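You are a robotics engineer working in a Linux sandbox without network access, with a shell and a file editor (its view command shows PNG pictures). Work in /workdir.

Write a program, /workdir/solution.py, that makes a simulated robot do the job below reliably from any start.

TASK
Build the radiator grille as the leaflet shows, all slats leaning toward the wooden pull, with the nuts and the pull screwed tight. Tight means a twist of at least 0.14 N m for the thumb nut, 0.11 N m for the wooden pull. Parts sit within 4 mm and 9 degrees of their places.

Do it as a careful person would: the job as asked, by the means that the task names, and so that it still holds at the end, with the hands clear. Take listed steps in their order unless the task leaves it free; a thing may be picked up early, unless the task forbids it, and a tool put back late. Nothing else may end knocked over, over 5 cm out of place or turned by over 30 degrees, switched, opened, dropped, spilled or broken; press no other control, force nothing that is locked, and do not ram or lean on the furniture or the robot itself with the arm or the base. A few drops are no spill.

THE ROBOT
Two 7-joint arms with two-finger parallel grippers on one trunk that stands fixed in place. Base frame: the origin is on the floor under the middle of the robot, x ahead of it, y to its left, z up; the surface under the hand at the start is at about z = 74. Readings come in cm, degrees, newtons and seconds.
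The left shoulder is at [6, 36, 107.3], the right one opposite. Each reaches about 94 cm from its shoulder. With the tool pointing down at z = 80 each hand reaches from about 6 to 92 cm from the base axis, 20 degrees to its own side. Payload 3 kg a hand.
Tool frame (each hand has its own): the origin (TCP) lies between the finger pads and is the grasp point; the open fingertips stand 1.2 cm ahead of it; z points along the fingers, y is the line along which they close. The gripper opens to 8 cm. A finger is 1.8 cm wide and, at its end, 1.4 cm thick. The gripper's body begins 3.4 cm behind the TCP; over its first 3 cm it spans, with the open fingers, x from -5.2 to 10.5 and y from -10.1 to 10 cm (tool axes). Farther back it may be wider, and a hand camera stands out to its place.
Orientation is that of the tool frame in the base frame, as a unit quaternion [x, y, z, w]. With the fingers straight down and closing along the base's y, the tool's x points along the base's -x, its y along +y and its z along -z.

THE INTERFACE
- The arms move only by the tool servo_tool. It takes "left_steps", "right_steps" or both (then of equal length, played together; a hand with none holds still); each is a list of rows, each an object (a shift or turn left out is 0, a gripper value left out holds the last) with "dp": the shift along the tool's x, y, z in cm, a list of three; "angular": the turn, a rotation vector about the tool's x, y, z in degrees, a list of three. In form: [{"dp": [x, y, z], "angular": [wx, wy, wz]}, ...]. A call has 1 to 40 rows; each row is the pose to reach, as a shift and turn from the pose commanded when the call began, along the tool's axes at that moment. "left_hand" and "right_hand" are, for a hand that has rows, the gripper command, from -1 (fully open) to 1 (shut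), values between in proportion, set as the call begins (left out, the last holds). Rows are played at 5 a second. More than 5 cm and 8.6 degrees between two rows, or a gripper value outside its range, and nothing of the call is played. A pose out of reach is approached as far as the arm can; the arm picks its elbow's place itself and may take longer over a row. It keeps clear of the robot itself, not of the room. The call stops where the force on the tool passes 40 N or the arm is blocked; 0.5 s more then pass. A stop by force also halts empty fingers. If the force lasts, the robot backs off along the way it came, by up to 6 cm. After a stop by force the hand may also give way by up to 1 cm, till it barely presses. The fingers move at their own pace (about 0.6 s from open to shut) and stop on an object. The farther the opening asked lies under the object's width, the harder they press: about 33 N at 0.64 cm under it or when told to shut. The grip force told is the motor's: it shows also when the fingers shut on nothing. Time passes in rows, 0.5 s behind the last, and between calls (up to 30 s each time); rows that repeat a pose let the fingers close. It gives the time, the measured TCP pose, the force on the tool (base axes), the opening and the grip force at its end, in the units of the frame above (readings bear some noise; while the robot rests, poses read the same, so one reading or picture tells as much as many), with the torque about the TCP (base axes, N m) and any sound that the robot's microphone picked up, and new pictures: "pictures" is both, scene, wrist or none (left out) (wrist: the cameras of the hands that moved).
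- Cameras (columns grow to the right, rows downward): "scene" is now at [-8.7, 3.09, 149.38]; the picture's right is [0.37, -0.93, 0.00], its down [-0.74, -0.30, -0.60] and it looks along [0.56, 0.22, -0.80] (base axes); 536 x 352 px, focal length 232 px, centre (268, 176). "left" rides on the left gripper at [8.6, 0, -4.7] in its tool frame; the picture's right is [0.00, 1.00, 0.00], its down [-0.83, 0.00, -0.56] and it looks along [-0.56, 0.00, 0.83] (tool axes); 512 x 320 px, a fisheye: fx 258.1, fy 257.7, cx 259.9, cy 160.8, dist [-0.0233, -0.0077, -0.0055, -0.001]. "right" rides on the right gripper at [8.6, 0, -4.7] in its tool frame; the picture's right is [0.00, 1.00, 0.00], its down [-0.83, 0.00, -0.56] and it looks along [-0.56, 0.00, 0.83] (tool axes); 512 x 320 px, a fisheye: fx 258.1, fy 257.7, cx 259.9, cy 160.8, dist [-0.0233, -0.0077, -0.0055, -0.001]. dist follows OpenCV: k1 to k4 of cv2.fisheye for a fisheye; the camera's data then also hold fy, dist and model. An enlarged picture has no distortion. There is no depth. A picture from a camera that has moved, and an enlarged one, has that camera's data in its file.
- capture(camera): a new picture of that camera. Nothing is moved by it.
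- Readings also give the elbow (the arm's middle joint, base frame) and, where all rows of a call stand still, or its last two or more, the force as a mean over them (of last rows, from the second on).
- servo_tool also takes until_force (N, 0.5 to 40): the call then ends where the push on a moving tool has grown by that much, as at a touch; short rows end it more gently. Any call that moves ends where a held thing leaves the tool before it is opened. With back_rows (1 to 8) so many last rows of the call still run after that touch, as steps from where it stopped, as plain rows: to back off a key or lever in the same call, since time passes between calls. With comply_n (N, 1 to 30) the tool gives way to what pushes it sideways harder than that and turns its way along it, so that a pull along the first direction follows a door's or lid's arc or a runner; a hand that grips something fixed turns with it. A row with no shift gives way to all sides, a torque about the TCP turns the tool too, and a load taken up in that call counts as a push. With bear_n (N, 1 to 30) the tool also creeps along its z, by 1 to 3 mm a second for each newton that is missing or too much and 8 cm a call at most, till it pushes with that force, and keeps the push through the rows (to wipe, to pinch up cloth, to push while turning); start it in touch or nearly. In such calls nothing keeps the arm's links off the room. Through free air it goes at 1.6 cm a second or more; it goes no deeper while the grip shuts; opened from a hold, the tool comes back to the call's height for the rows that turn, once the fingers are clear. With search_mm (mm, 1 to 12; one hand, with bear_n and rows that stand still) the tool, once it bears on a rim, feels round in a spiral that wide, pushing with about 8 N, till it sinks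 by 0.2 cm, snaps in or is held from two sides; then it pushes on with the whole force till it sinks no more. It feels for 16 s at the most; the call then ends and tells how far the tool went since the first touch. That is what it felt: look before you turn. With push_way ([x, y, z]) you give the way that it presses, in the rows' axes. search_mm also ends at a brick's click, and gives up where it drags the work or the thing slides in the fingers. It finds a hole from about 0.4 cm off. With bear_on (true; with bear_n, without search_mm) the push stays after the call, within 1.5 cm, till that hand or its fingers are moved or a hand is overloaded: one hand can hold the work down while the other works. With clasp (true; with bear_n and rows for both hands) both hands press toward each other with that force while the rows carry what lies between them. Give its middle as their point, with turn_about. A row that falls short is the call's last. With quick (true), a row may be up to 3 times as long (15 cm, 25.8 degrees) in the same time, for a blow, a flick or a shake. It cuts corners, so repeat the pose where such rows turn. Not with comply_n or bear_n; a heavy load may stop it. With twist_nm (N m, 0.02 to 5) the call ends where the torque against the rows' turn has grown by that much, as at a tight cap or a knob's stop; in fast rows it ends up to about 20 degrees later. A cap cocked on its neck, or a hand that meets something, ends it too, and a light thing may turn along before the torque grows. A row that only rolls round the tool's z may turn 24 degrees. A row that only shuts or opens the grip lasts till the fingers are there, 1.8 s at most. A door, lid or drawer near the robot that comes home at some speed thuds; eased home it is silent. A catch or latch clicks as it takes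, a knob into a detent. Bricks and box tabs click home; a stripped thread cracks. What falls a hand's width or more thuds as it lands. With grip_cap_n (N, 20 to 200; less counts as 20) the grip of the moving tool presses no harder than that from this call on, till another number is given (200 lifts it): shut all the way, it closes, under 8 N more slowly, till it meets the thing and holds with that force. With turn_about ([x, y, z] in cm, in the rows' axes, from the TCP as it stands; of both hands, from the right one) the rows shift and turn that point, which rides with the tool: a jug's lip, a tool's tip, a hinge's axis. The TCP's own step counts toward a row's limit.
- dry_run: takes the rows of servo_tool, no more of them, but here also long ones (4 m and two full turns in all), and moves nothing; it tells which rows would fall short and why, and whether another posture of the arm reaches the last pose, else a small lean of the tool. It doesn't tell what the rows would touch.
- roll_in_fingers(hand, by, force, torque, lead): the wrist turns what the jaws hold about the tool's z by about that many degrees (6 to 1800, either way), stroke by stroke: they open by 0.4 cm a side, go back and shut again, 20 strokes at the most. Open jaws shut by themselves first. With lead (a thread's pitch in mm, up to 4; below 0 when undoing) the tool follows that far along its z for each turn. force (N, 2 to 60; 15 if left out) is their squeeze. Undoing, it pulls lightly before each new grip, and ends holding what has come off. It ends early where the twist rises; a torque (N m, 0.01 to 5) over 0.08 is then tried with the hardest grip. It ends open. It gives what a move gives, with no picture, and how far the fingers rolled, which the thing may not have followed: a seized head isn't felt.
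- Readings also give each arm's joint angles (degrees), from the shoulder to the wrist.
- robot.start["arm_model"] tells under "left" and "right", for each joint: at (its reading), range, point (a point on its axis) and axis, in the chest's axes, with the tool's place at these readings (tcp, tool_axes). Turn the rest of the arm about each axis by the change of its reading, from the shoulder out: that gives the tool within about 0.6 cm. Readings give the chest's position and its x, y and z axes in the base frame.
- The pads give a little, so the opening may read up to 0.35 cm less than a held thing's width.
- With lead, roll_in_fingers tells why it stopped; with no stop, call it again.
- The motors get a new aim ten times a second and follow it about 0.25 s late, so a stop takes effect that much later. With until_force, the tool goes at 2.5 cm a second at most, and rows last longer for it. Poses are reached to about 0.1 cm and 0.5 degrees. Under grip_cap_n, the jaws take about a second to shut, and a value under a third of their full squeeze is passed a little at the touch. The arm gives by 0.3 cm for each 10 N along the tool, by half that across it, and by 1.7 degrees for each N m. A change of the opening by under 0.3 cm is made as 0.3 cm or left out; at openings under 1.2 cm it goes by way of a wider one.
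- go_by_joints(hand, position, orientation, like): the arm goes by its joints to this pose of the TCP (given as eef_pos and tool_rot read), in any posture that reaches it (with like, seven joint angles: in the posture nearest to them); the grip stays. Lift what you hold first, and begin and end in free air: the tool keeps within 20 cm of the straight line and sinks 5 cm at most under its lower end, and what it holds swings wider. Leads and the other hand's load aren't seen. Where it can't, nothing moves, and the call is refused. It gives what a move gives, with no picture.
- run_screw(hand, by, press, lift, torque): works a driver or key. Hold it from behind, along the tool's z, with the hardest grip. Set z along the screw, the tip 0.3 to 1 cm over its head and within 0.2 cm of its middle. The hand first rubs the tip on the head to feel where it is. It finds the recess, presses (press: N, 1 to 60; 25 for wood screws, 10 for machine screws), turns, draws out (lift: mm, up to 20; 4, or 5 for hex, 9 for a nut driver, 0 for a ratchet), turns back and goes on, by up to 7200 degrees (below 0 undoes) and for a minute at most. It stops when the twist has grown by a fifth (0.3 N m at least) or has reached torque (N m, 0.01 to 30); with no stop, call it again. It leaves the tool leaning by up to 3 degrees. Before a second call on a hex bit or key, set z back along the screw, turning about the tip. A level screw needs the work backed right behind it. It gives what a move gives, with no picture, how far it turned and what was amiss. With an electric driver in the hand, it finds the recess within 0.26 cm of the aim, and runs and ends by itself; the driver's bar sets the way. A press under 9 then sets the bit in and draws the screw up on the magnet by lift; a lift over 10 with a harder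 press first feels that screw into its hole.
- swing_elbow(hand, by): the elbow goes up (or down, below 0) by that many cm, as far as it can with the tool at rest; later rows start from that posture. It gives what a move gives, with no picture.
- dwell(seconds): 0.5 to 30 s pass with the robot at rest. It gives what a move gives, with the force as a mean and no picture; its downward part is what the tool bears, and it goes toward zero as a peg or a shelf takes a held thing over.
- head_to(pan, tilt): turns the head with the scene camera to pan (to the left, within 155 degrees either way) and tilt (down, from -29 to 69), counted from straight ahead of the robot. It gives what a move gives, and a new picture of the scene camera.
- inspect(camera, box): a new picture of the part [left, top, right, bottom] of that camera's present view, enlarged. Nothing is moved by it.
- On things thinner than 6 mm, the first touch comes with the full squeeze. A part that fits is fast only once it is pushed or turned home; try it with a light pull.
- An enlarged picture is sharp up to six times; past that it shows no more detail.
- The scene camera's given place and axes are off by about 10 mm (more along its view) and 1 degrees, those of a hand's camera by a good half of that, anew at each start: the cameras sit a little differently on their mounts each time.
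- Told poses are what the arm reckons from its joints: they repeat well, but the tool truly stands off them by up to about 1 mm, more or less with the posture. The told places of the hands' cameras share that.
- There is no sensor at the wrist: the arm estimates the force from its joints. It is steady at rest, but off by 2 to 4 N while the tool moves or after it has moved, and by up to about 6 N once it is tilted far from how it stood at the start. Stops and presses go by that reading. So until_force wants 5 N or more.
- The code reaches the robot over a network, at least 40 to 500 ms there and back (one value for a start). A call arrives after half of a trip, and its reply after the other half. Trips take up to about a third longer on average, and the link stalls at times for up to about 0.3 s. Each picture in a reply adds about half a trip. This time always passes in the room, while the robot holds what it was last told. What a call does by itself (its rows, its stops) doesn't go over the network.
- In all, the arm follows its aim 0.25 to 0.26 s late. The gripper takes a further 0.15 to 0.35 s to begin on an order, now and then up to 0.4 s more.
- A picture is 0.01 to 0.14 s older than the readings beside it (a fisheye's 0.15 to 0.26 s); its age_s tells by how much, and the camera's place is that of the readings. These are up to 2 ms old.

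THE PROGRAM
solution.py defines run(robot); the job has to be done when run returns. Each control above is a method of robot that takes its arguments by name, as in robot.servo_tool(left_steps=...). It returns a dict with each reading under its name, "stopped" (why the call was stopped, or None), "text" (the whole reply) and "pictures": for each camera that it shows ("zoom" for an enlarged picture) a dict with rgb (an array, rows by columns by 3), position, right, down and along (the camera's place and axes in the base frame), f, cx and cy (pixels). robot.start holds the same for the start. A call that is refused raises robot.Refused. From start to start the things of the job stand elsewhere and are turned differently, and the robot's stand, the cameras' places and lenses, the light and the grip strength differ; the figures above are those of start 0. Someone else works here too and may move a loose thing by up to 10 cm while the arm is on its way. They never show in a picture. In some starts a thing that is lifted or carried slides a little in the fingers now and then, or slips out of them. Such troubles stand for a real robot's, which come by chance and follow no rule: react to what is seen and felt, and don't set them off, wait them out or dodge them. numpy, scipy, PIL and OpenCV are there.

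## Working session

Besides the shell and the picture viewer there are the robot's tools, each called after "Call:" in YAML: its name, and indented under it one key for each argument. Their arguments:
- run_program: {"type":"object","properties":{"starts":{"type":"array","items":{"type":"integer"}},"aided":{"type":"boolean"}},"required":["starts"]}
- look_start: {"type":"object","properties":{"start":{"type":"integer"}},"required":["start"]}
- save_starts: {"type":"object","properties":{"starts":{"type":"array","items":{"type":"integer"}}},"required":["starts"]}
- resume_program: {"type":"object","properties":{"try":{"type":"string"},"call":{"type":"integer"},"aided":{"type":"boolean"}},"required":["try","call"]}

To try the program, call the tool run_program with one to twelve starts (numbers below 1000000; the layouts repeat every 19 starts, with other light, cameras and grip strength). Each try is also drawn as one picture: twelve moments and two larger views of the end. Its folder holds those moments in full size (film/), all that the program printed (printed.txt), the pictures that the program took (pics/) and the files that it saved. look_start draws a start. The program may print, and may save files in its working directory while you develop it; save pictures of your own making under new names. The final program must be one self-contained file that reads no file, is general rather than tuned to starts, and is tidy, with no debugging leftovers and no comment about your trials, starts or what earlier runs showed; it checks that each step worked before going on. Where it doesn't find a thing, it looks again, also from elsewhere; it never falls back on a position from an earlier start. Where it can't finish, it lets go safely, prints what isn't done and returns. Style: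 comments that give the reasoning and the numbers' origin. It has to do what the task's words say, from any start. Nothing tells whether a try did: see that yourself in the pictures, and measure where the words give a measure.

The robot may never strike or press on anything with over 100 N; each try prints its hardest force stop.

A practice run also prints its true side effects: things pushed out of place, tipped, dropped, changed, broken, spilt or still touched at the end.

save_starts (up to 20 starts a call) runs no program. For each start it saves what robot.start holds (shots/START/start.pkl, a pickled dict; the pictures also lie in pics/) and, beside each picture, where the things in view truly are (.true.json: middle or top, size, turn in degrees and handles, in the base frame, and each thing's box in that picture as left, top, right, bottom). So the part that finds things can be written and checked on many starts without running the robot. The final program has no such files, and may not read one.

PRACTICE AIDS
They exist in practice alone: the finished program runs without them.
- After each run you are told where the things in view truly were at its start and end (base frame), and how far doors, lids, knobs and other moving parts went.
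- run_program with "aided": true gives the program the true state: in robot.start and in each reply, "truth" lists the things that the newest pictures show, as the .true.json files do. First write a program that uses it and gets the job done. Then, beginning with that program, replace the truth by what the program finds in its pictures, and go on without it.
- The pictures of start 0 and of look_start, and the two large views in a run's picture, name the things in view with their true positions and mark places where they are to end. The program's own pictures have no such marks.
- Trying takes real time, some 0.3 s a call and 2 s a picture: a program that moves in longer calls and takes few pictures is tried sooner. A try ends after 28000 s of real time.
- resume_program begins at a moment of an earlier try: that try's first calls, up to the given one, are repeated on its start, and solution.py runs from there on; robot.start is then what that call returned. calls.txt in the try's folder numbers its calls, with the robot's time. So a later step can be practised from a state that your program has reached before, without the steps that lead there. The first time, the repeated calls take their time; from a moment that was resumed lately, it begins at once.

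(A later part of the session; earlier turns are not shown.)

```bash
cd /workdir/dev; cat src/20_vision.py src/25_find.py
```

```text
# ----------------------------------------------------------------------------------------------
# Pictures, and fitting shapes to their edges
# ----------------------------------------------------------------------------------------------

class Mount:
    """How a camera truly sits against its told place. It is learnt from the pictures of each run."""

    def __init__(self, shift_cm, turn_degrees):
        self.pose = self.anchor = Pose()
        self.spread = np.r_[[shift_cm] * 3, [np.radians(turn_degrees)] * 3]
        self.bench_tint = None  # the bench top's colour in this camera, which carries its colour cast

    def step(self, step):
        self.pose = self.pose.stepped(step)


class View:
    """A picture with its camera's data; blockers are the robot's own parts that stand in it."""

    def __init__(self, picture, mount, blockers=()):
        self.rgb = picture["rgb"].astype(np.float32)
        axes = np.column_stack([picture["right"], picture["down"], picture["along"]])
        self.told = Pose(picture["position"], Rotation.from_matrix(axes).as_matrix())
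        self.focal = np.array([picture["f"], picture.get("fy", picture["f"])])
        self.centre = np.array([picture["cx"], picture["cy"]])
        self.fisheye = picture.get("dist")
        self.mount, self.blockers = mount, list(blockers)

    @property
    def pose(self):
        return self.told @ self.mount.pose

    def project(self, points):
        """Pixel places (column, row); points behind the camera come out far off the picture."""
        local = self.pose.local(points)
        across, depth = local[..., :2], local[..., 2:]
        if self.fisheye is None:
            plane = across / np.maximum(depth, 1e-3)
        else:
            radius = np.linalg.norm(across, axis=-1, keepdims=True) + 1e-9
            angle = np.minimum(np.arctan2(radius, depth), 1.3)
            bend = 1 + sum(k * angle ** (2 * n + 2) for n, k in enumerate(self.fisheye))
            plane = across / radius * angle * bend
        return plane * self.focal + self.centre - PIXEL_CENTRE

    def holds(self, pixels, margin=3):
        size = np.array(self.rgb.shape[1::-1])
        inside = ((pixels >= margin) & (pixels <= size - 1 - margin)).all(-1)
        if self.fisheye is not None:  # the lens's image circle ends about 57 degrees off its axis
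            inside &= np.linalg.norm((pixels - self.centre) / self.focal, axis=-1) < 0.94
        return inside

    def clear_of(self, points, things=()):
        """Which points are hidden neither by the robot nor by the given things."""
        clear, eye = np.ones(len(points), bool), self.pose.p
        for thing in [*things, *self.blockers]:
            if clear.any():
                clear[clear] = ~thing.hides(points[clear], eye)
        return clear

    def sees(self, points, things=()):
        seen = self.holds(self.project(points))
        seen[seen] = self.clear_of(points[seen], things)
        return seen

    def colours(self, pixels):
        """Colours at an array (rows, columns, 2) of pixel places."""
        return cv2.remap(self.rgb, pixels.astype(np.float32), None, cv2.INTER_LINEAR,
                         borderMode=cv2.BORDER_REPLICATE)

    def pixels_per_cm(self, point):
        return self.focal[0] / np.linalg.norm(point - self.pose.p)


class Edges:
    """The samples of a thing's edges that one view can see."""

    def __init__(self, view, thing, others):
        shape, pose = thing.shape, thing.pose
        to_eye = pose.local(view.pose.p) - shape.points
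        facing = np.einsum("nfk,nk->nf", shape.faces, to_eye)
        keep = facing[:, 0] * facing[:, 1] <= 0
        keep &= np.abs((unit(to_eye) * shape.tangents).sum(1)) < 0.97  # edges seen end on have no direction
        keep[keep] = view.sees(pose.at(shape.points[keep]), [thing, *others])
        self.view, self.thing = view, thing
        self.points, self.tangents = shape.points[keep], shape.tangents[keep]

    def in_picture(self):
        """Pixel places, the edges' normals there, and how far a sample crosses its edge per cm of shift."""
        points = self.thing.pose.at(self.points)
        pixels = self.view.project(points)
        slopes = np.stack([(self.view.project(points + 1e-3 * axis) - pixels) / 1e-3 for axis in (X, Y, Z)], -1)
        along = unit(np.einsum("nij,nj->ni", slopes, self.tangents @ self.thing.pose.R.T))
        normals = np.c_[-along[:, 1], along[:, 0]]
        return pixels, normals, np.einsum("ni,nij->nj", normals, slopes)

    def contrast(self, pixels, normals, offsets):
        """Edge strength along each normal, relative to the local brightness, so that shade doesn't matter."""
        along = np.c_[normals[:, 1], -normals[:, 0]]
        steps = np.r_[offsets[0] - 1, offsets[0] - 0.5, offsets, offsets[-1] + 0.5, offsets[-1] + 1]
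        places = pixels[:, None] + steps[None, :, None] * normals[:, None]
        colours = sum(self.view.colours(places + k * along[:, None]) for k in (-2, -1, 0, 1, 2)) / 5
        change = colours[:, 4:] + colours[:, 3:-1] - colours[:, 1:-3] - colours[:, :-4]
        level = uniform_filter1d(colours.mean(2), 13, axis=1)[:, 2:-2]
        return np.linalg.norm(change, axis=2) / (level + 15)

    def measure(self, reach_cm):
        """For each sample: pixels from the model's edge to the picture's, its weight, and in_picture's slopes."""
        pixels, normals, slopes = self.in_picture()
        reach = np.maximum(reach_cm * np.linalg.norm(slopes, axis=1), 2.0)
        half = min(np.ceil(reach.max()), 60)
        offsets = np.arange(-half, half + 0.25, 0.5)
        strength = self.contrast(pixels, normals, offsets)
        peak = np.zeros_like(strength)
        middle = strength[:, 1:-1]
        peak[:, 1:-1] = middle * ((middle >= strength[:, :-2]) & (middle > strength[:, 2:]))
        nearness = np.clip(1 - (offsets / reach[:, None]) ** 2, 0, None)
        best = (peak / (peak + 0.5) * nearness).argmax(1).clip(1, len(offsets) - 2)
        rows = np.arange(len(best))
        before, top, after = (strength[rows, best + k] for k in (-1, 0, 1))
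        gap = offsets[best] + 0.25 * (before - after) / np.minimum(before - 2 * top + after, -1e-6)
        found = peak[rows, best] * (nearness[rows, best] > 0)
        return np.where(found > 0, gap, 0), np.clip((found - EDGE_FAINT) / EDGE_CLEAR, 0, 1), slopes


PIXEL_CENTRE = 0.5   # the cameras' cx and cy count from a pixel's corner, arrays from its middle
EDGE_FAINT = 0.08    # edge strength that grain alone reaches
EDGE_CLEAR = 0.25    # this much more, and an edge counts in full

# How far a fit may move a thing along and about three axes (cm, radians); 0 keeps that freedom fixed.
FIXED = np.zeros(6)
ON_TABLE = np.array([3, 3, 0, 0, 0, 0.3])
LEVEL = np.array([3, 3, 1, 0, 0, 0.3])
FREE = np.array([3, 3, 3, 0.3, 0.3, 0.3])
# How far from the model's edges (cm) a fit looks for the picture's, round by round.
ROUGH = (0.8, 0.6, 0.4, 0.3, 0.2, 0.15, 0.1)
FINE = (0.35, 0.25, 0.15, 0.1, 0.1)


class Group:
    """Things that a fit moves as one, along and about the axes of a pivot (or the base's, at the first thing)."""

    def __init__(self, things, spread, pivot=None):
        self.things, self.spread = things, spread
        self.pose = self.anchor = pivot or Pose(things[0].pose.p)
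        self.places = [self.pose.inverse() @ thing.pose for thing in things]

    def step(self, step):
        self.pose = self.pose.stepped(step)
        for thing, place in zip(self.things, self.places):
            thing.pose = self.pose @ place


def fit(views, groups, others=(), mounts=(), reaches=FINE):
    """Moves groups of things, and camera mounts, till the shapes' edges lie on those in the pictures.

    Each round looks for edges within one of the reaches and solves a robust least-squares problem.
    Returns, for each group, the share of its visible edge samples that have an edge where they should.
    """
    movers = [*groups, *mounts]
    things = list(dict.fromkeys([*(thing for group in groups for thing in group.things), *others]))
    prior = 1 / np.maximum(np.concatenate([mover.spread for mover in movers]), 1e-7) ** 2
    for round_, reach in enumerate(reaches):
        if round_ % 3 == 0:  # what hides what changes little from round to round
            all_edges = [(k, Edges(view, thing, [other for other in things if other is not thing]))
                         for view in views for k, group in enumerate(groups) for thing in group.things]
        rows, gaps, weights, scales, owners = [], [], [], [], []
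        for k, edges in all_edges:
            if len(edges.points) < 3:
                continue
            gap, weight, slopes = edges.measure(reach)
            row, view, points = np.zeros((len(gap), len(prior))), edges.view, edges.thing.pose.at(edges.points)
            for mover, axes, sign in ((groups[k], groups[k].pose, 1), (view.mount, view.pose, -1)):
                if mover in movers:
                    own, column = slopes @ axes.R, 6 * movers.index(mover)
                    row[:, column:column + 6] = sign * np.c_[own, np.cross(axes.local(points), own)]
            # Gaps are judged in cm at the thing, but never finer than the pixels allow.
            per_cm = np.maximum(np.linalg.norm(slopes, axis=1), 1e-6)
            sigma = np.hypot(0.02 * per_cm, 0.4)
            rows.append(row / sigma[:, None])
            gaps.append(gap / sigma)
            weights.append(weight)
            scales.append(np.maximum(reach * per_cm / 4, 0.6) / sigma)
            owners.append(np.full(len(gap), k))
        if not rows:
            return [0.0] * len(groups)
        rows, gaps, weights, scales, owners = map(np.concatenate, (rows, gaps, weights, scales, owners))
        moved = np.concatenate([mover.anchor.step_to(mover.pose) for mover in movers])
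        step = np.zeros(len(prior))
        for widen in (3, 2, 1, 1, 1):
            # Neighbouring samples share their errors, so about ten of them count as one against the prior.
            w = 0.1 * weights / (1 + ((gaps - rows @ step) / (scales * widen)) ** 2) ** 2
            step = np.linalg.solve(rows.T @ (rows * w[:, None]) + np.diag(prior), rows.T @ (w * gaps) - prior * moved)
        for k, mover in enumerate(movers):
            mover.step(step[6 * k:6 * k + 6])
    hit = (weights > 0.2) * (np.abs(gaps - rows @ step) < 2.2)
    return [hit[owners == k].mean() if (owners == k).sum() >= 12 else 0.0 for k in range(len(groups))]


def align(views, sightings, group):
    """First guess of a camera's mount: it has to bring each view's own sighting of a thing to one true place."""
    mount, thing = views[0].mount, group.things[0]
    corners = np.vstack(thing.shape.corners)[::16]
    wanted = [view.project(pose.at(corners)) for view, pose in zip(views, sightings)]
    spread = np.r_[mount.spread, group.spread]

    def misses(scaled):
        mount.pose, group.pose = mount.anchor, group.anchor
        mount.step((scaled * spread)[:6])
        group.step((scaled * spread)[6:])
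        shown = [view.project(thing.pose.at(corners)) - pixels for view, pixels in zip(views, wanted)]
        return np.r_[np.ravel(shown) / 3, scaled]

    misses(least_squares(misses, np.zeros(12), loss="soft_l1").x)


# ----------------------------------------------------------------------------------------------
# Finding things
# ----------------------------------------------------------------------------------------------

def tint(colours):
    """Log brightness, redness and yellowness. The last two hardly change with light and shade."""
    red, green, blue = np.moveaxis(np.log(colours + 4), -1, 0)
    return np.stack([(red + green + blue) / 3, red - green, green - blue], -1)


class Map:
    """Pictures from one place, laid out on a level plane: what lies in that plane shows in its true size."""

    CELL = 0.25

    def __init__(self, views, height, area):
        (x0, y0), (x1, y1) = area
        self.corner, self.eye = np.array([x0, y0, height]), views[0].pose.p
        xs, ys = np.meshgrid(np.arange(x0, x1, self.CELL), np.arange(y0, y1, self.CELL))
        self.points = np.dstack([xs, ys, np.full(xs.shape, height)])
        colours, self.seen = np.zeros(self.points.shape, np.float32), np.zeros(xs.shape, bool)
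        for view in sorted(views, key=lambda view: view.focal[0]):  # the sharpest view goes on top
            pixels = view.project(self.points)
            inside = view.holds(pixels)
            colours[inside] = view.colours(pixels)[inside]
            self.seen |= inside
        coarse = self.points[::4, ::4]
        blocked = ~views[0].clear_of(coarse.reshape(-1, 3)).reshape(coarse.shape[:2])
        self.seen &= ~np.kron(blocked, np.ones((4, 4), bool))[:xs.shape[0], :xs.shape[1]]
        self.tint = tint(cv2.GaussianBlur(colours, (0, 0), 0.6))
        mount = views[0].mount
        if mount.bench_tint is None:  # in a camera's first, wide look, the bench is the commonest colour
            tints = self.tint[self.seen][::7]
            cells, counts = np.unique((tints[:, 1:] * 10).round(), axis=0, return_counts=True)
            near = np.abs(tints[:, 1:] * 10 - cells[counts.argmax()]).max(1) < 1
            mount.bench_tint = np.median(tints[near], axis=0)
        self.tint = (self.tint - mount.bench_tint).astype(np.float32) * self.seen[..., None]
        self.bare = self.seen & (np.abs(self.tint[..., 1]) < 0.14) & (np.abs(self.tint[..., 2]) < 0.35)

    def cells(self, points):
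        """Column and row at which points in space show."""
        points = np.asarray(points, float)
        stretch = (self.eye[2] - self.corner[2]) / np.maximum(self.eye[2] - points[..., 2:], 1.0)
        return (self.eye + (points - self.eye) * stretch - self.corner)[..., :2] / self.CELL

    def cover(self, things, margin=0.0):
        """The cells in which these things show."""
        mask = np.zeros(self.seen.shape, np.uint8)
        for thing in things:
            for corners in thing.shape.corners:
                hull = cv2.convexHull((self.cells(thing.pose.at(corners)) * 16).clip(-1e6, 1e6).astype(np.int32))
                cv2.fillConvexPoly(mask, hull, 1, shift=4)
        brush = np.ones((2 * round(abs(margin) / self.CELL) + 1,) * 2)
        return (cv2.dilate if margin > 0 else cv2.erode)(mask, brush) > 0

    def like(self, name):
        """How well each cell's colour suits a kind of part, from 0 to 1."""
        low, high = np.array(TINTS[name], np.float32).T
        return (1 - np.maximum(low - self.tint, self.tint - high).max(2) / 0.1).clip(0, 1) * self.seen

    def rectangles(self, length, width, like, around, count):
        """The best places (score, x, y, yaw) for a rectangle with edges, like inside it and around round it."""
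        cell, (rows, columns) = self.CELL, self.seen.shape
        half = np.array([length, width]) / 2 / cell
        box = tuple(max(1, 2 * round(h - 0.5) + 1) for h in half)
        ring = tuple(size + 8 for size in box)
        layers = np.dstack([self.tint * (1, 2, 1), like, around, self.seen]).astype(np.float32)
        used = np.argwhere(like > 0.5)[:, ::-1]
        found = []
        for yaw in np.arange(0, 180, 180 if length == width else min(15, 70 / length)) if len(used) else ():
            R = turn(Z, -yaw)[:2, :2]
            low, high = (used @ R.T).min(0) - 8, (used @ R.T).max(0) + 8
            size = tuple((high - low).astype(int))
            shades, rest = (cv2.warpAffine(layers[..., k:k + 3], np.c_[R, -low], size) for k in (0, 3))
            inside = cv2.blur(rest[..., 0], box)
            score = inside * (cv2.blur(rest[..., 1], ring) * np.prod(ring) - cv2.blur(rest[..., 1], box) * np.prod(box))
            score /= np.prod(ring) - np.prod(box)
            whole = cv2.erode(rest[..., 2], np.ones((3, 3)))
            for axis, weight in ((0, 0.5), (1, 1.0)):  # the ends, then the long sides
                slope = cv2.Sobel(shades, -1, 1 - axis, axis)
                edge = np.minimum(np.sqrt(cv2.transform(slope * slope, np.ones((1, 3)))) / 1.6, 1) * whole
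                edge = cv2.blur(edge, (box[0], 1) if axis else (1, box[1]))
                shift = max(1, round(half[axis]))
                one, other = np.roll(edge, shift, 1 - axis), np.roll(edge, -shift, 1 - axis)
                score += inside * weight * (np.minimum(one, other) * 0.7 + np.maximum(one, other) * 0.3)
            peaks = np.argwhere((score >= cv2.dilate(score, np.ones((5, box[0] // 2 | 1)))) & (inside > 0.45))
            for row, column in peaks[np.argsort(-score[tuple(peaks.T)])[:count]]:
                found.append((score[row, column], *(self.corner[:2] + (low + (column, row)) @ R * cell), yaw))
        best = []
        for place in sorted(found, reverse=True):
            offsets = [flat(x, y, 0, yaw).local((*place[1:3], 0)) for _, x, y, yaw in best]
            if all(abs(u) > length / 2 or abs(v) > max(width / 2, 1) for u, v, _ in offsets) and len(best) < count:
                best.append(place)
        return best


# Ranges of (brightness, redness, yellowness) against the bench top, as sampled from pictures of the kit.
TINTS = {"frame": [(-3, 3), (0.6, 2.0), (0.3, 2.0)], "strip": [(-3, 3), (0.54, 2.0), (0.25, 2.0)],
         "rail": [(-3, 3), (0.3, 0.6), (0.0, 0.55)], "slat": [(-3, 3), (0.13, 0.42), (-0.2, 0.45)],
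         "nut": [(-3, 3), (0.3, 0.75), (0.45, 2.0)], "pull": [(-3, 0.1), (0.36, 1.5), (-0.2, 0.45)],
         "leaflet": [(0, 3), (0.22, 0.5), (-0.4, 0.03)]}

# The ways a part can rest: the length and width of what shows from above, that face's height over the
# bench, and the part's pose against the middle of its footprint.
LYING_PULL = Pose((-PULL_HEIGHT / 2, 0, PULL_PROFILE[0][0]), turn(Y, 90 - PULL_SLOPE))
RESTS = {
    "frame": [(29.4, 11.0, FRAME_BED, Pose())],  # its window
    "rail": [(35, 2.2, 3.0, Pose())],
    "strip": [(35, 2.2, STRIP_REST + STRIP_HEIGHT, Pose((0, 0, STRIP_REST)))],
    "slat": [(17, 0.5, SLAT_REST + SLAT_HEIGHT, Pose((0, 0, SLAT_REST)))],
    "nut": [(2.0, 2.0, 0.8, Pose())],
    "pull": [(4.7, 2.4, 1.25, LYING_PULL)],
}
# What the outline from above leaves open, as shifts and turns to try: a rail's slots repeat, and rail
# and pull each have a front and a back.
DOUBTS = {"rail": [(shift, twist) for shift in (0, -SLOT_PITCH, SLOT_PITCH) for twist in (0, 180)],
          "pull": [(0, twist) for twist in (0, -20, 20, 180, 160, 200)]}
LEAFLET_LEAN = 25.0


def sightings(name, views, area, known, count, rests=None):
    """Looks for parts of one kind in what the known things leave unexplained.

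    Returns up to count things, the surest first; sureness is the share of a thing's edges that
    show times the share of its outline that has its colour.
    """
    found = []
    for length, width, height, resting in rests or RESTS[name]:
        plan = Map(views, TABLE + height, area)
        hidden = plan.cover(known) | ~plan.seen
        like, around = np.where(hidden, 0.3, plan.like(name)), plan.bare | hidden
        inside = plan.bare * cv2.dilate(like, np.ones((61, 61))) if name == "frame" else like
        for score, x, y, yaw in plan.rectangles(length, width, inside, like if name == "frame" else around, count + 2 + count // 3):
            trials = []
            for shift, twist in DOUBTS.get(name, [(0, 0)]):
                thing = part(name, flat(x, y, TABLE, yaw + twist).moved(shift) @ resting)
                spread = FREE if name == "frame" else ON_TABLE
                share, = fit(views, [Group([thing], spread)], known, reaches=ROUGH)
                shown = plan.cover([thing], -0.25) & ~hidden
                ring = plan.cover([thing], 1.0) & ~plan.cover([thing], 0.5)
                if shown.sum() >= 8:
                    thing.sureness = share * like[shown].mean() * (around[ring].mean() if length < 10 else 1)
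                    thing.score, thing.share = score, share  #DBG
                    trials.append(thing)
            found += sorted(trials, key=lambda thing: -thing.sureness)[:1]
    kept = []
    for thing in sorted(found, key=lambda thing: -thing.sureness):
        if not any(overlap(thing, other) for other in kept):
            kept.append(thing)
    return kept[:count]


def overlap(a, b):
    """Whether two sightings claim the same room: the middle line of one runs through the other."""
    low, high = b.shape.bounds
    return box_distance(b.pose.local(a.pose.at(a.shape.spine)), low, high).min() < 0.3


def find_leaflets(views):
    """Large sheets of paper that stand on the bench. The foot of each is its long side toward the robot."""
    plan = Map(views, TABLE, ((45, -90), (115, 80)))
    paper = cv2.morphologyEx((plan.like("leaflet") > 0.5).astype(np.uint8), cv2.MORPH_CLOSE, np.ones((3, 3)))
    count, labels, stats, _ = cv2.connectedComponentsWithStats(cv2.morphologyEx(paper, cv2.MORPH_OPEN, np.ones((4, 4))))
    leaflets = []
    for label in np.flatnonzero(stats[:, cv2.CC_STAT_AREA] * plan.CELL ** 2 > 80)[1:]:
        hull = cv2.convexHull(plan.points[labels == label][:, :2].astype(np.float32), clockwise=True)
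        corners = cv2.approxPolyDP(hull, 0.8, True)[:, 0]
        sides = np.roll(corners, -1, 0) - corners
        k = (sides[:, 1] - np.abs(sides[:, 0])).argmax()
        # If only a part of the foot shows, it is the part nearer the middle of the view.
        along = unit(sides[k])
        ends = sorted([corners[k] + 21 * along, corners[k] + sides[k] - 21 * along], key=lambda end: -abs(end[1] - 15))
        foot = flat(*ends[0], TABLE, heading(along) - 90)
        leaflets.append(part("leaflet", foot.turned(Y, LEAFLET_LEAN)))
        fit(views, [Group(leaflets[-1:], np.array([1, 1, 0, 0, 0.03, 0.05]), foot)], reaches=ROUGH)
    return leaflets


def bench_edges(views, area):
    """Where the bench top ends toward the robot (x) and on the left (y)."""
    plan = Map(views, TABLE, area)
    top = cv2.morphologyEx(plan.bare.astype(np.uint8), cv2.MORPH_OPEN, np.ones((5, 5)))
    _, labels, stats, _ = cv2.connectedComponentsWithStats(top)
    wide = np.flatnonzero(stats[:, cv2.CC_STAT_AREA] * plan.CELL ** 2 > 200)[1:]
    top = np.isin(labels, wide)
    fronts = [row[on, 0].min() for row, on in zip(plan.points, top) if on.sum() > 40]
    lefts = [column[on, 1].max() for column, on in zip(plan.points.swapaxes(0, 1), top.T) if on.sum() > 40]
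    return np.median(fronts), np.percentile(lefts, 80)
```

```bash
cd /workdir/dev; cat src/30_arm.py src/35_body.py
```

```text
# ----------------------------------------------------------------------------------------------
# Kinematics. The robot keeps its arms off itself but not off the room, so postures are chosen here.
# ----------------------------------------------------------------------------------------------

def spins(axis, degrees):
    """Rotation matrices about one axis for an array of angles."""
    K, angles = np.cross(np.eye(3), axis), np.radians(degrees)[..., None, None]
    return np.eye(3) + np.sin(angles) * K + (1 - np.cos(angles)) * (K @ K)


def apply(R, v):
    return np.einsum("...ij,...j->...i", R, v)


def angle_about(axis, a, b):
    """The turn about an axis that carries a round to b."""
    return np.degrees(np.arctan2(np.cross(a, b) @ axis, (a * b).sum(-1) - (a @ axis) * (b @ axis)))


def two_turns(outer, inner, a, b, branch):
    """The turns about two axes at right angles that carry a to b; NaN where there are none."""
    on_outer, on_inner = b @ outer, a @ inner
    across = branch * np.sqrt((b * b).sum(-1) - on_outer ** 2 - on_inner ** 2)
    between = np.outer(on_outer, outer) + np.outer(on_inner, inner) + np.outer(across, np.cross(outer, inner))
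    return angle_about(outer, between, b), angle_about(inner, a, between)


class Chain:
    """An arm's joints, from robot.start["arm_model"]."""

    # Balls that cover the hand, in the tool's axes: fingers, both ends of the body, camera, flange.
    HAND = np.array([(0, 3, -1.5, 3.5), (0, -3, -1.5, 3.5), (-1, 6.5, -7, 5), (-1, -6.5, -7, 5),
                     (8.6, 0, -5.5, 2.7), (0, 0, -13.5, 6.5)])
    RADII = np.r_[7, 7, 7, 7, 6.5, 6.5, 6.5, 6.5, 5, 5, 6, HAND[:, 3]]

    def __init__(self, start, side):
        model, chest = start["arm_model"][side], np.array(start["chest position"])
        self.rest, self.limits = np.array(model["at"], float), np.array(model["range"], float)
        self.points, self.axes = model["point"] + chest, unit(np.array(model["axis"], float))
        self.tool = Pose(model["tcp"] + chest, Rotation.from_matrix(np.transpose(model["tool_axes"])).as_matrix())
        self.inward = -1 if side == "left" else 1

    def forward(self, joints):
        """For rows of joint angles: the tool's position and rotation, and the balls that cover the arm."""
        R, p, points, axes = np.tile(np.eye(3), (len(joints), 1, 1)), np.zeros((len(joints), 3)), [], []
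        for point, axis, angles in zip(self.points, self.axes, (joints - self.rest).T):
            points.append(R @ point + p)
            axes.append(R @ axis)
            R = R @ spins(axis, angles)
            p = points[-1] - R @ point
        p, R = R @ self.tool.p + p, R @ self.tool.R
        shoulder, upper, elbow, wrist = points[1:5]
        back = axes[4] * np.sign(((elbow - wrist) * axes[4]).sum(1, keepdims=True))
        bulge = wrist + 8 * self.inward * axes[5]  # the forearm passes the wrist on the robot's side
        balls = [shoulder + 6.5 * axes[1], shoulder - 6.5 * axes[1], (shoulder + upper) / 2, upper,
                 elbow + 6 * axes[3], elbow - 6 * axes[3], wrist + 36 * back, wrist + 25 * back, bulge + 12 * back,
                 bulge, wrist, *(p + R @ ball for ball in self.HAND[:, :3])]
        return p, R, np.stack(balls, 1)

    @np.errstate(invalid="ignore")
    def postures(self, pose, margin=5):
        """All postures for a pose. With the last joint sampled, the other six follow in closed form."""
        axes, shoulder, elbow, wrist = self.axes, self.points[0], self.points[3], self.points[4]
        grids = np.meshgrid(np.arange(*self.limits[6], 2.0), (-1, 1), (-1, 1), (-1, 1))
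        last, bend, wrist_branch, shoulder_branch = (grid.ravel() for grid in grids)
        whole, undo = pose @ self.tool.inverse(), spins(axes[6], self.rest[6] - last)
        R = whole.R @ undo  # what the first six joints have to do together
        reach = whole.at(undo @ (wrist - self.points[6]) + self.points[6]) - shoulder
        lower, upper = wrist - elbow, shoulder - elbow
        cosine = (lower @ lower + upper @ upper - (reach ** 2).sum(1)) / 2 / np.sqrt((lower @ lower) * (upper @ upper))
        q4 = angle_about(axes[3], lower, upper) + bend * np.degrees(np.arccos(cosine))
        q5, q6 = two_turns(axes[4], axes[5], -apply(R.transpose(0, 2, 1), reach), spins(axes[3], -q4) @ upper - lower,
                           wrist_branch)
        R = R @ spins(axes[5], -q6) @ spins(axes[4], -q5) @ spins(axes[3], -q4)
        q1, q2 = two_turns(axes[0], axes[1], axes[2], R @ axes[2], shoulder_branch)
        q3 = angle_about(axes[2], axes[3], spins(axes[1], -q2) @ spins(axes[0], -q1) @ R @ axes[3])
        middle = self.limits.mean(1)
        joints = wrap(np.c_[q1, q2, q3, q4, q5, q6, last - self.rest[6]] + self.rest - middle) + middle
        return joints[self.margins(joints).min(1) > margin]

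    def margins(self, joints):
        return np.minimum(joints - self.limits[:, 0], self.limits[:, 1] - joints)


# ----------------------------------------------------------------------------------------------
# Moving the arms and taking pictures
# ----------------------------------------------------------------------------------------------

class Trouble(Exception):
    """A step didn't work out; the message says what was seen or felt."""


TIP = 1.2          # the fingertips stand this far ahead of the TCP
PALM = 3.4         # the gripper's body begins this far behind it
CARRY = 88.0       # at this height of the TCP, hand and load pass well over everything on the bench
BENCH_TOP = 81.0   # nothing of the kit stands higher
# The head, and the columns that carry the arms.
TRUNK = Balls([(-14, 0, 150), (-14, 0, 125), *((6, y, z) for y in (-36, 36) for z in (80, 94, 107))],
              [17, 15, 9, 9, 9, 9, 9, 9])


class Room:
    """What stands round the bench. Till the bench's edges have been seen, the room is taken to be tight."""

    def __init__(self):
        self.left, self.front = 59.0, 25.0
        self.leaflets = []  # each as (pose, low corner, high corner) of a box

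    def gaps(self, centres, radii):
        # A wall runs along the bench's left edge; short of the bench, a window frame stands 8 cm out of it.
        x, y = centres[..., 0], centres[..., 1]
        gaps = np.minimum(self.left - y, np.hypot((x - self.front + 20).clip(0), (self.left - 8 - y).clip(0)))
        for pose, low, high in self.leaflets:
            gaps = np.minimum(gaps, box_distance(pose.local(centres), low, high))
        return gaps - radii


def above(pose):
    return Pose([*pose.p[:2], CARRY], pose.R)


def finger_shape(opening):
    shape = Shape()
    for side in (-1, 1):
        sections = ((TIP + 0.05, -0.05, 1.5), (-0.9, -0.05, 1.9), (-PALM, 0.6, 2.9))
        shape.solid([(x, side * (opening / 2 + y), z) for z, *ys in sections for y in ys for x in (-1.05, 1.05)])
    return shape


class Arm:
    def __init__(self, body, side):
        self.body, self.side = body, side
        self.sign = 1 if side == "left" else -1
        self.chain = Chain(body.robot.start, side)
        self.mount = Mount(0.7, 0.7)  # the description gives a good half of 10 mm and 1 degree
        self.note(body.robot.start)
        self.aim = self.pose          # the pose last commanded, from which servo rows count
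        self.told_camera = self.pose.inverse() @ View(body.robot.start["pictures"][side], self.mount).told
        self.load, self.hold = None, Pose()  # the thing in the fingers, and its pose in the tool's axes
        # High up before its own shoulder, the arm is out of the way of the other arm and the head's camera.
        self.home = Pose((48, 36 * self.sign, 124), DOWN)
        postures = self.chain.postures(self.home)
        self.at_home = self.balls(postures[np.abs(postures[:, [0, 2, 4, 6]]).sum(1).argmin()])

    def note(self, reply):
        readings = {key[len(self.side) + 1:]: value for key, value in reply.items() if key.startswith(self.side)}
        self.pose = Pose(readings["eef_pos"], Rotation.from_quat(readings["tool_rot"]).as_matrix())
        self.joints = np.array(readings["joint angles"], float)
        self.opening, self.force = readings["grip_width"], np.array(readings["contact_force"])

    @property
    def other(self):
        return self.body.right if self is self.body.left else self.body.left

    def balls(self, joints=None):
        return Balls(self.chain.forward((self.joints if joints is None else joints)[None])[2][0], Chain.RADII)

    def gaps(self, joints, travelling=False):
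        """For rows of joint angles, the least distance from the arm and its load to anything else."""
        p, R, centres = self.chain.forward(joints)
        centres, radii = centres[:, 2:], Chain.RADII[2:]  # the shoulder's two balls stay where they are
        hand = len(radii) - len(Chain.HAND)
        if self.load is not None:
            ends = np.vstack(self.load.shape.corners)
            line = self.hold.at(np.linspace(ends.min(0), ends.max(0), 5))
            centres = np.concatenate([centres, p[:, None] + line @ R.transpose(0, 2, 1)], 1)
            radii = np.r_[radii, [1.5] * len(line)]
        other = self.other.balls() if travelling else self.other.at_home
        gaps = np.minimum(self.body.room.gaps(centres, radii), other.gaps(centres, radii))
        gaps[:, 2:] = np.minimum(gaps[:, 2:], TRUNK.gaps(centres[:, 2:], radii[2:]))
        # Down at the work, the hand's own way is checked part by part (Bench.clearance).
        high = slice(None if travelling else hand)
        gaps[:, high] = np.minimum(gaps[:, high], (centres[..., 2] - radii - BENCH_TOP)[:, high])
        return gaps[:, high].min(1) if travelling else np.minimum(gaps[:, high].min(1), gaps[:, hand:].min(1) + 3)

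    def plan(self, poses, start=None):
        """The best posture for the first of some poses that the tool is to pass on straight lines, and its cost."""
        later, later_costs = None, None
        for pose in reversed(poses):
            joints = self.chain.postures(pose)
            if not len(joints):
                return None, np.inf
            # Near a joint's end the servo swings the elbow about on its own, so ends are shunned;
            # an upright elbow and a plain wrist keep the arm out of the cameras' way.
            gaps = self.gaps(joints)
            costs = (((20 - self.chain.margins(joints)).clip(0) / 8) ** 2).sum(1) + ((6 - gaps).clip(0) / 2) ** 2
            costs += (joints[:, 2] / 60) ** 2 + (joints[:, 4] / 90) ** 2 + np.where(gaps < 0.5, np.inf, 0)
            if later is not None:
                costs += (later_costs + ((joints[:, None] - later) ** 2).sum(2) / 40 ** 2).min(1)
            later, later_costs = joints, costs
        costs = costs / len(poses) + (0 if start is None else np.linalg.norm(joints - start, axis=1) / 150)
        return joints[costs.argmin()], costs.min()

    def route(self, goal):
        """The postures to pass on the way to the goal posture: go_by_joints turns all joints evenly."""
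        def leg_gaps(a, b):
            path = a[:, None] + np.linspace(0, 1, 16)[:, None] * (b - a)[:, None]
            gaps = self.gaps(path.reshape(-1, 7), travelling=True).reshape(len(path), -1)
            # go_by_joints itself wants the tool within 20 cm of the straight line and sinking 5 cm at most.
            p = self.chain.forward(path.reshape(-1, 7))[0].reshape(len(path), -1, 3)
            swing = np.linalg.norm(p - np.linspace(p[:, 0], p[:, -1], 16, axis=1), axis=2).max(1)
            sink = np.minimum(p[:, 0, 2], p[:, -1, 2]) - p[:, :, 2].min(1)
            return np.where((swing < 17) & (sink < 4), gaps.min(1), -np.inf)

        start, goal = self.joints[None], goal[None]
        wanted = min(2.0, self.gaps(np.vstack([start, goal]), travelling=True).min() - 0.3)
        if leg_gaps(start, goal)[0] >= wanted:
            return [goal[0]]
        random = np.random.default_rng(0)
        for scatter in (10, 20, 35):
            vias = start + (goal - start) * random.uniform(0.2, 0.8, (150, 1)) + random.normal(0, scatter, (150, 7))
            vias = vias[self.chain.margins(vias).min(1) > 5]
            vias = vias[np.minimum(leg_gaps(np.repeat(start, len(vias), 0), vias), leg_gaps(vias, goal)) >= wanted]
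            if len(vias):
                lengths = np.linalg.norm(vias - start, axis=1) + np.linalg.norm(vias - goal, axis=1)
                return [vias[lengths.argmin()], goal[0]]
        raise Trouble(f"the {self.side} arm finds no free way")

    def travel(self, pose, *then):
        """Goes by the joints to a pose in free air, in a posture that also suits the poses that follow."""
        self.rise()
        goal, cost = self.plan([pose, *then], self.joints)
        if cost == np.inf:
            raise Trouble(f"the {self.side} hand can't reach {pose.p.round()}")
        postures = self.route(goal)
        p, R, _ = self.chain.forward(np.array(postures))
        self.body.trace(self.side, "travel", pose.p, "cost", cost, np.array(postures).round())  #DBG
        for joints, stop in zip(postures, [*map(Pose, p[:-1], R[:-1]), pose]):
            reply = self.body.call("go_by_joints", hand=self.side, position=stop.p.tolist(), like=joints.tolist(),
                                   orientation=Rotation.from_matrix(stop.R).as_quat().tolist())
            self.aim = self.pose if reply["stopped"] else stop
            if reply["stopped"]:
                raise Trouble(reply["stopped"])

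    def servo(self, poses, opening=None, **options):
        """Plays poses as servo rows. Returns why the call was stopped, or None."""
        steps = [self.aim.step_to(pose) for pose in poses]
        options[self.side + "_steps"] = [{"dp": s[:3].tolist(), "angular": np.degrees(s[3:]).tolist()} for s in steps]
        if opening is not None:
            options[self.side + "_hand"] = float(1 - opening / 4)
        way = [self.aim, *poses]
        reply = self.body.call("servo_tool", **options)
        fell_short = "approached as far" in reply["text"]
        self.aim = self.pose if reply["stopped"] or fell_short else poses[-1]
        if "on the row's line" in reply["text"]:  # after a touch, the robot's own aim stays on the way it was given
            way = [a.stepped(a.step_to(b) * t) for a, b in zip(way, poses) for t in np.linspace(0, 1, 13)]
            self.aim = min(way, key=lambda pose: np.hypot(*np.multiply(pose.apart(self.pose), (1, 0.1))))
        self.body.trace("   servo", len(poses), self.pose.p, "err", self.pose.p - poses[-1].p, np.degrees(poses[-1].step_to(self.pose)[3:]), "F", self.force, "w", self.opening, reply[self.side + "_gripper_force"])  #DBG
        return reply["stopped"] or ("out of reach" if fell_short else None)

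    def line(self, goal, pace):
        """Rows along a straight line that start and end gently, with at most pace cm or 6 degrees between two."""
        distance, angle = self.aim.apart(goal)
        count = int(np.clip(np.ceil(np.pi / 2 * max(distance / pace, angle / 6)), 2, 38))
        step = self.aim.step_to(goal)
        return [self.aim.stepped(step * (1 - np.cos(np.pi * (k + 1) / count)) / 2) for k in range(count)]

    def slide(self, goal, pace=3.0, **options):
        """A straight move through what should be free air."""
        stopped = self.servo(self.line(goal, pace), **options)
        if stopped:
            raise Trouble(stopped)

    def feel(self, goal, force, pace=0.4):
        """A slow straight move that ends at a touch. Returns how many cm short of the goal it ended."""
        self.servo(self.line(goal, pace), until_force=force)
        return self.pose.apart(goal)[0]

    def set_opening(self, opening):
        self.servo([self.aim], opening)

    def rise(self):
        """Straight up to where the arm may travel."""
        if self.aim.p[2] < CARRY - 2.5:
            self.slide(above(self.aim))

    def park(self):
        if self.aim.apart(self.home)[0] > 1:
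            self.travel(self.home)

    def viewpoint(self, target, distance, yaw, pitch):
        """A pose from which the camera looks at a point, as near the wished yaw and pitch as the arm reaches."""
        camera = self.told_camera @ self.mount.pose
        choices = []
        for more_yaw, more_pitch in product((0, -20, 20, -45, 45), (0, -15, 15)):
            R = turn(Z, yaw + more_yaw) @ turn(Y, pitch + more_pitch) @ DOWN
            pose = Pose(target - R @ camera.at((0, 0, distance)), R)
            pose.p[2] = max(pose.p[2], CARRY)
            choices.append((self.plan([pose])[1] + (abs(more_yaw) + abs(more_pitch)) / 15, pose))
            if choices[-1][0] < 1.5:
                break
        return least(choices)[1]

    def look(self, points=None):
        """A picture from the hand's camera; with points, enlarged round them."""
        self.body.settle()
        fingers = Thing("fingers", finger_shape(self.opening), self.pose)
        return self.body.picture(self.side, self.mount, [fingers, self.other.balls()], points)


class Body:
    """The robot as a whole. Every reply brings both arms' readings up to date."""

    def __init__(self, robot):
        self.robot, self.room = robot, Room()
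        self.arms = self.left, self.right = Arm(self, "left"), Arm(self, "right")
        self.mount = Mount(1.2, 1.2)  # the head's camera is off by about 10 mm and 1 degree
        self.whole = {name: View(picture, Mount(0, 0)) for name, picture in robot.start["pictures"].items()}
        self.still = True

    def trace(self, *a):  #DBG
        with open("trace.txt", "a") as f: print(round(getattr(self, "clock", 0)), *a, file=f)  #DBG
    def call(self, name, **arguments):
        try:
            reply = getattr(self.robot, name)(**arguments)
        except self.robot.Refused as refusal:
            raise Trouble(f"{name} was refused: {refusal}") from None
        for arm in self.arms:
            arm.note(reply)
            if "commanded pose is now the measured" in reply["text"]:
                arm.aim = arm.pose
            if arm.load is not None:
                arm.load.pose = arm.pose @ arm.hold
        self.still = name == "dwell"
        notes = [l for l in reply["text"].splitlines() if not l.startswith(("left_", "right_", "clock", "chest", "head", "stops so", "left joints", "right joints"))]  #DBG
        self.clock = reply["clock"]  #DBG
        if notes: log("   [%s %.0fs]" % (name, reply["clock"]), " | ".join(notes)[:230])  #DBG
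        return reply

    def settle(self):
        """A move returns while the arm still creeps by half a millimetre, and pictures are a quarter second old."""
        if not self.still:
            self.call("dwell", seconds=0.5)

    def picture(self, camera, mount, blockers, points):
        if points is None:
            return View(self.robot.capture(camera=camera)["pictures"][camera], mount, blockers)
        whole = self.whole[camera]
        if camera != "scene":
            arm = getattr(self, camera)
            whole.told = arm.pose @ arm.told_camera
        whole.mount = mount
        size = np.array(whole.rgb.shape[1::-1])
        pixels = whole.project(np.asarray(points, float)).clip(0, size)
        half = np.maximum(np.ptp(pixels, axis=0) / 2 + 2, size / 12)  # sharp up to six times
        middle = (pixels.min(0) + pixels.max(0)) / 2
        box = np.r_[(middle - half).clip(0, size), (middle + half).clip(0, size)].round().astype(int)
        return View(self.robot.inspect(camera=camera, box=box.tolist())["pictures"]["zoom"], mount, blockers)

    def aim_head(self, pan, tilt):
        self.whole["scene"] = View(self.call("head_to", pan=pan, tilt=tilt)["pictures"]["scene"], self.mount)

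    def look(self, points):
        """An enlarged picture of some points from the head's camera."""
        self.settle()
        return self.picture("scene", self.mount, [arm.balls() for arm in self.arms], points)
```

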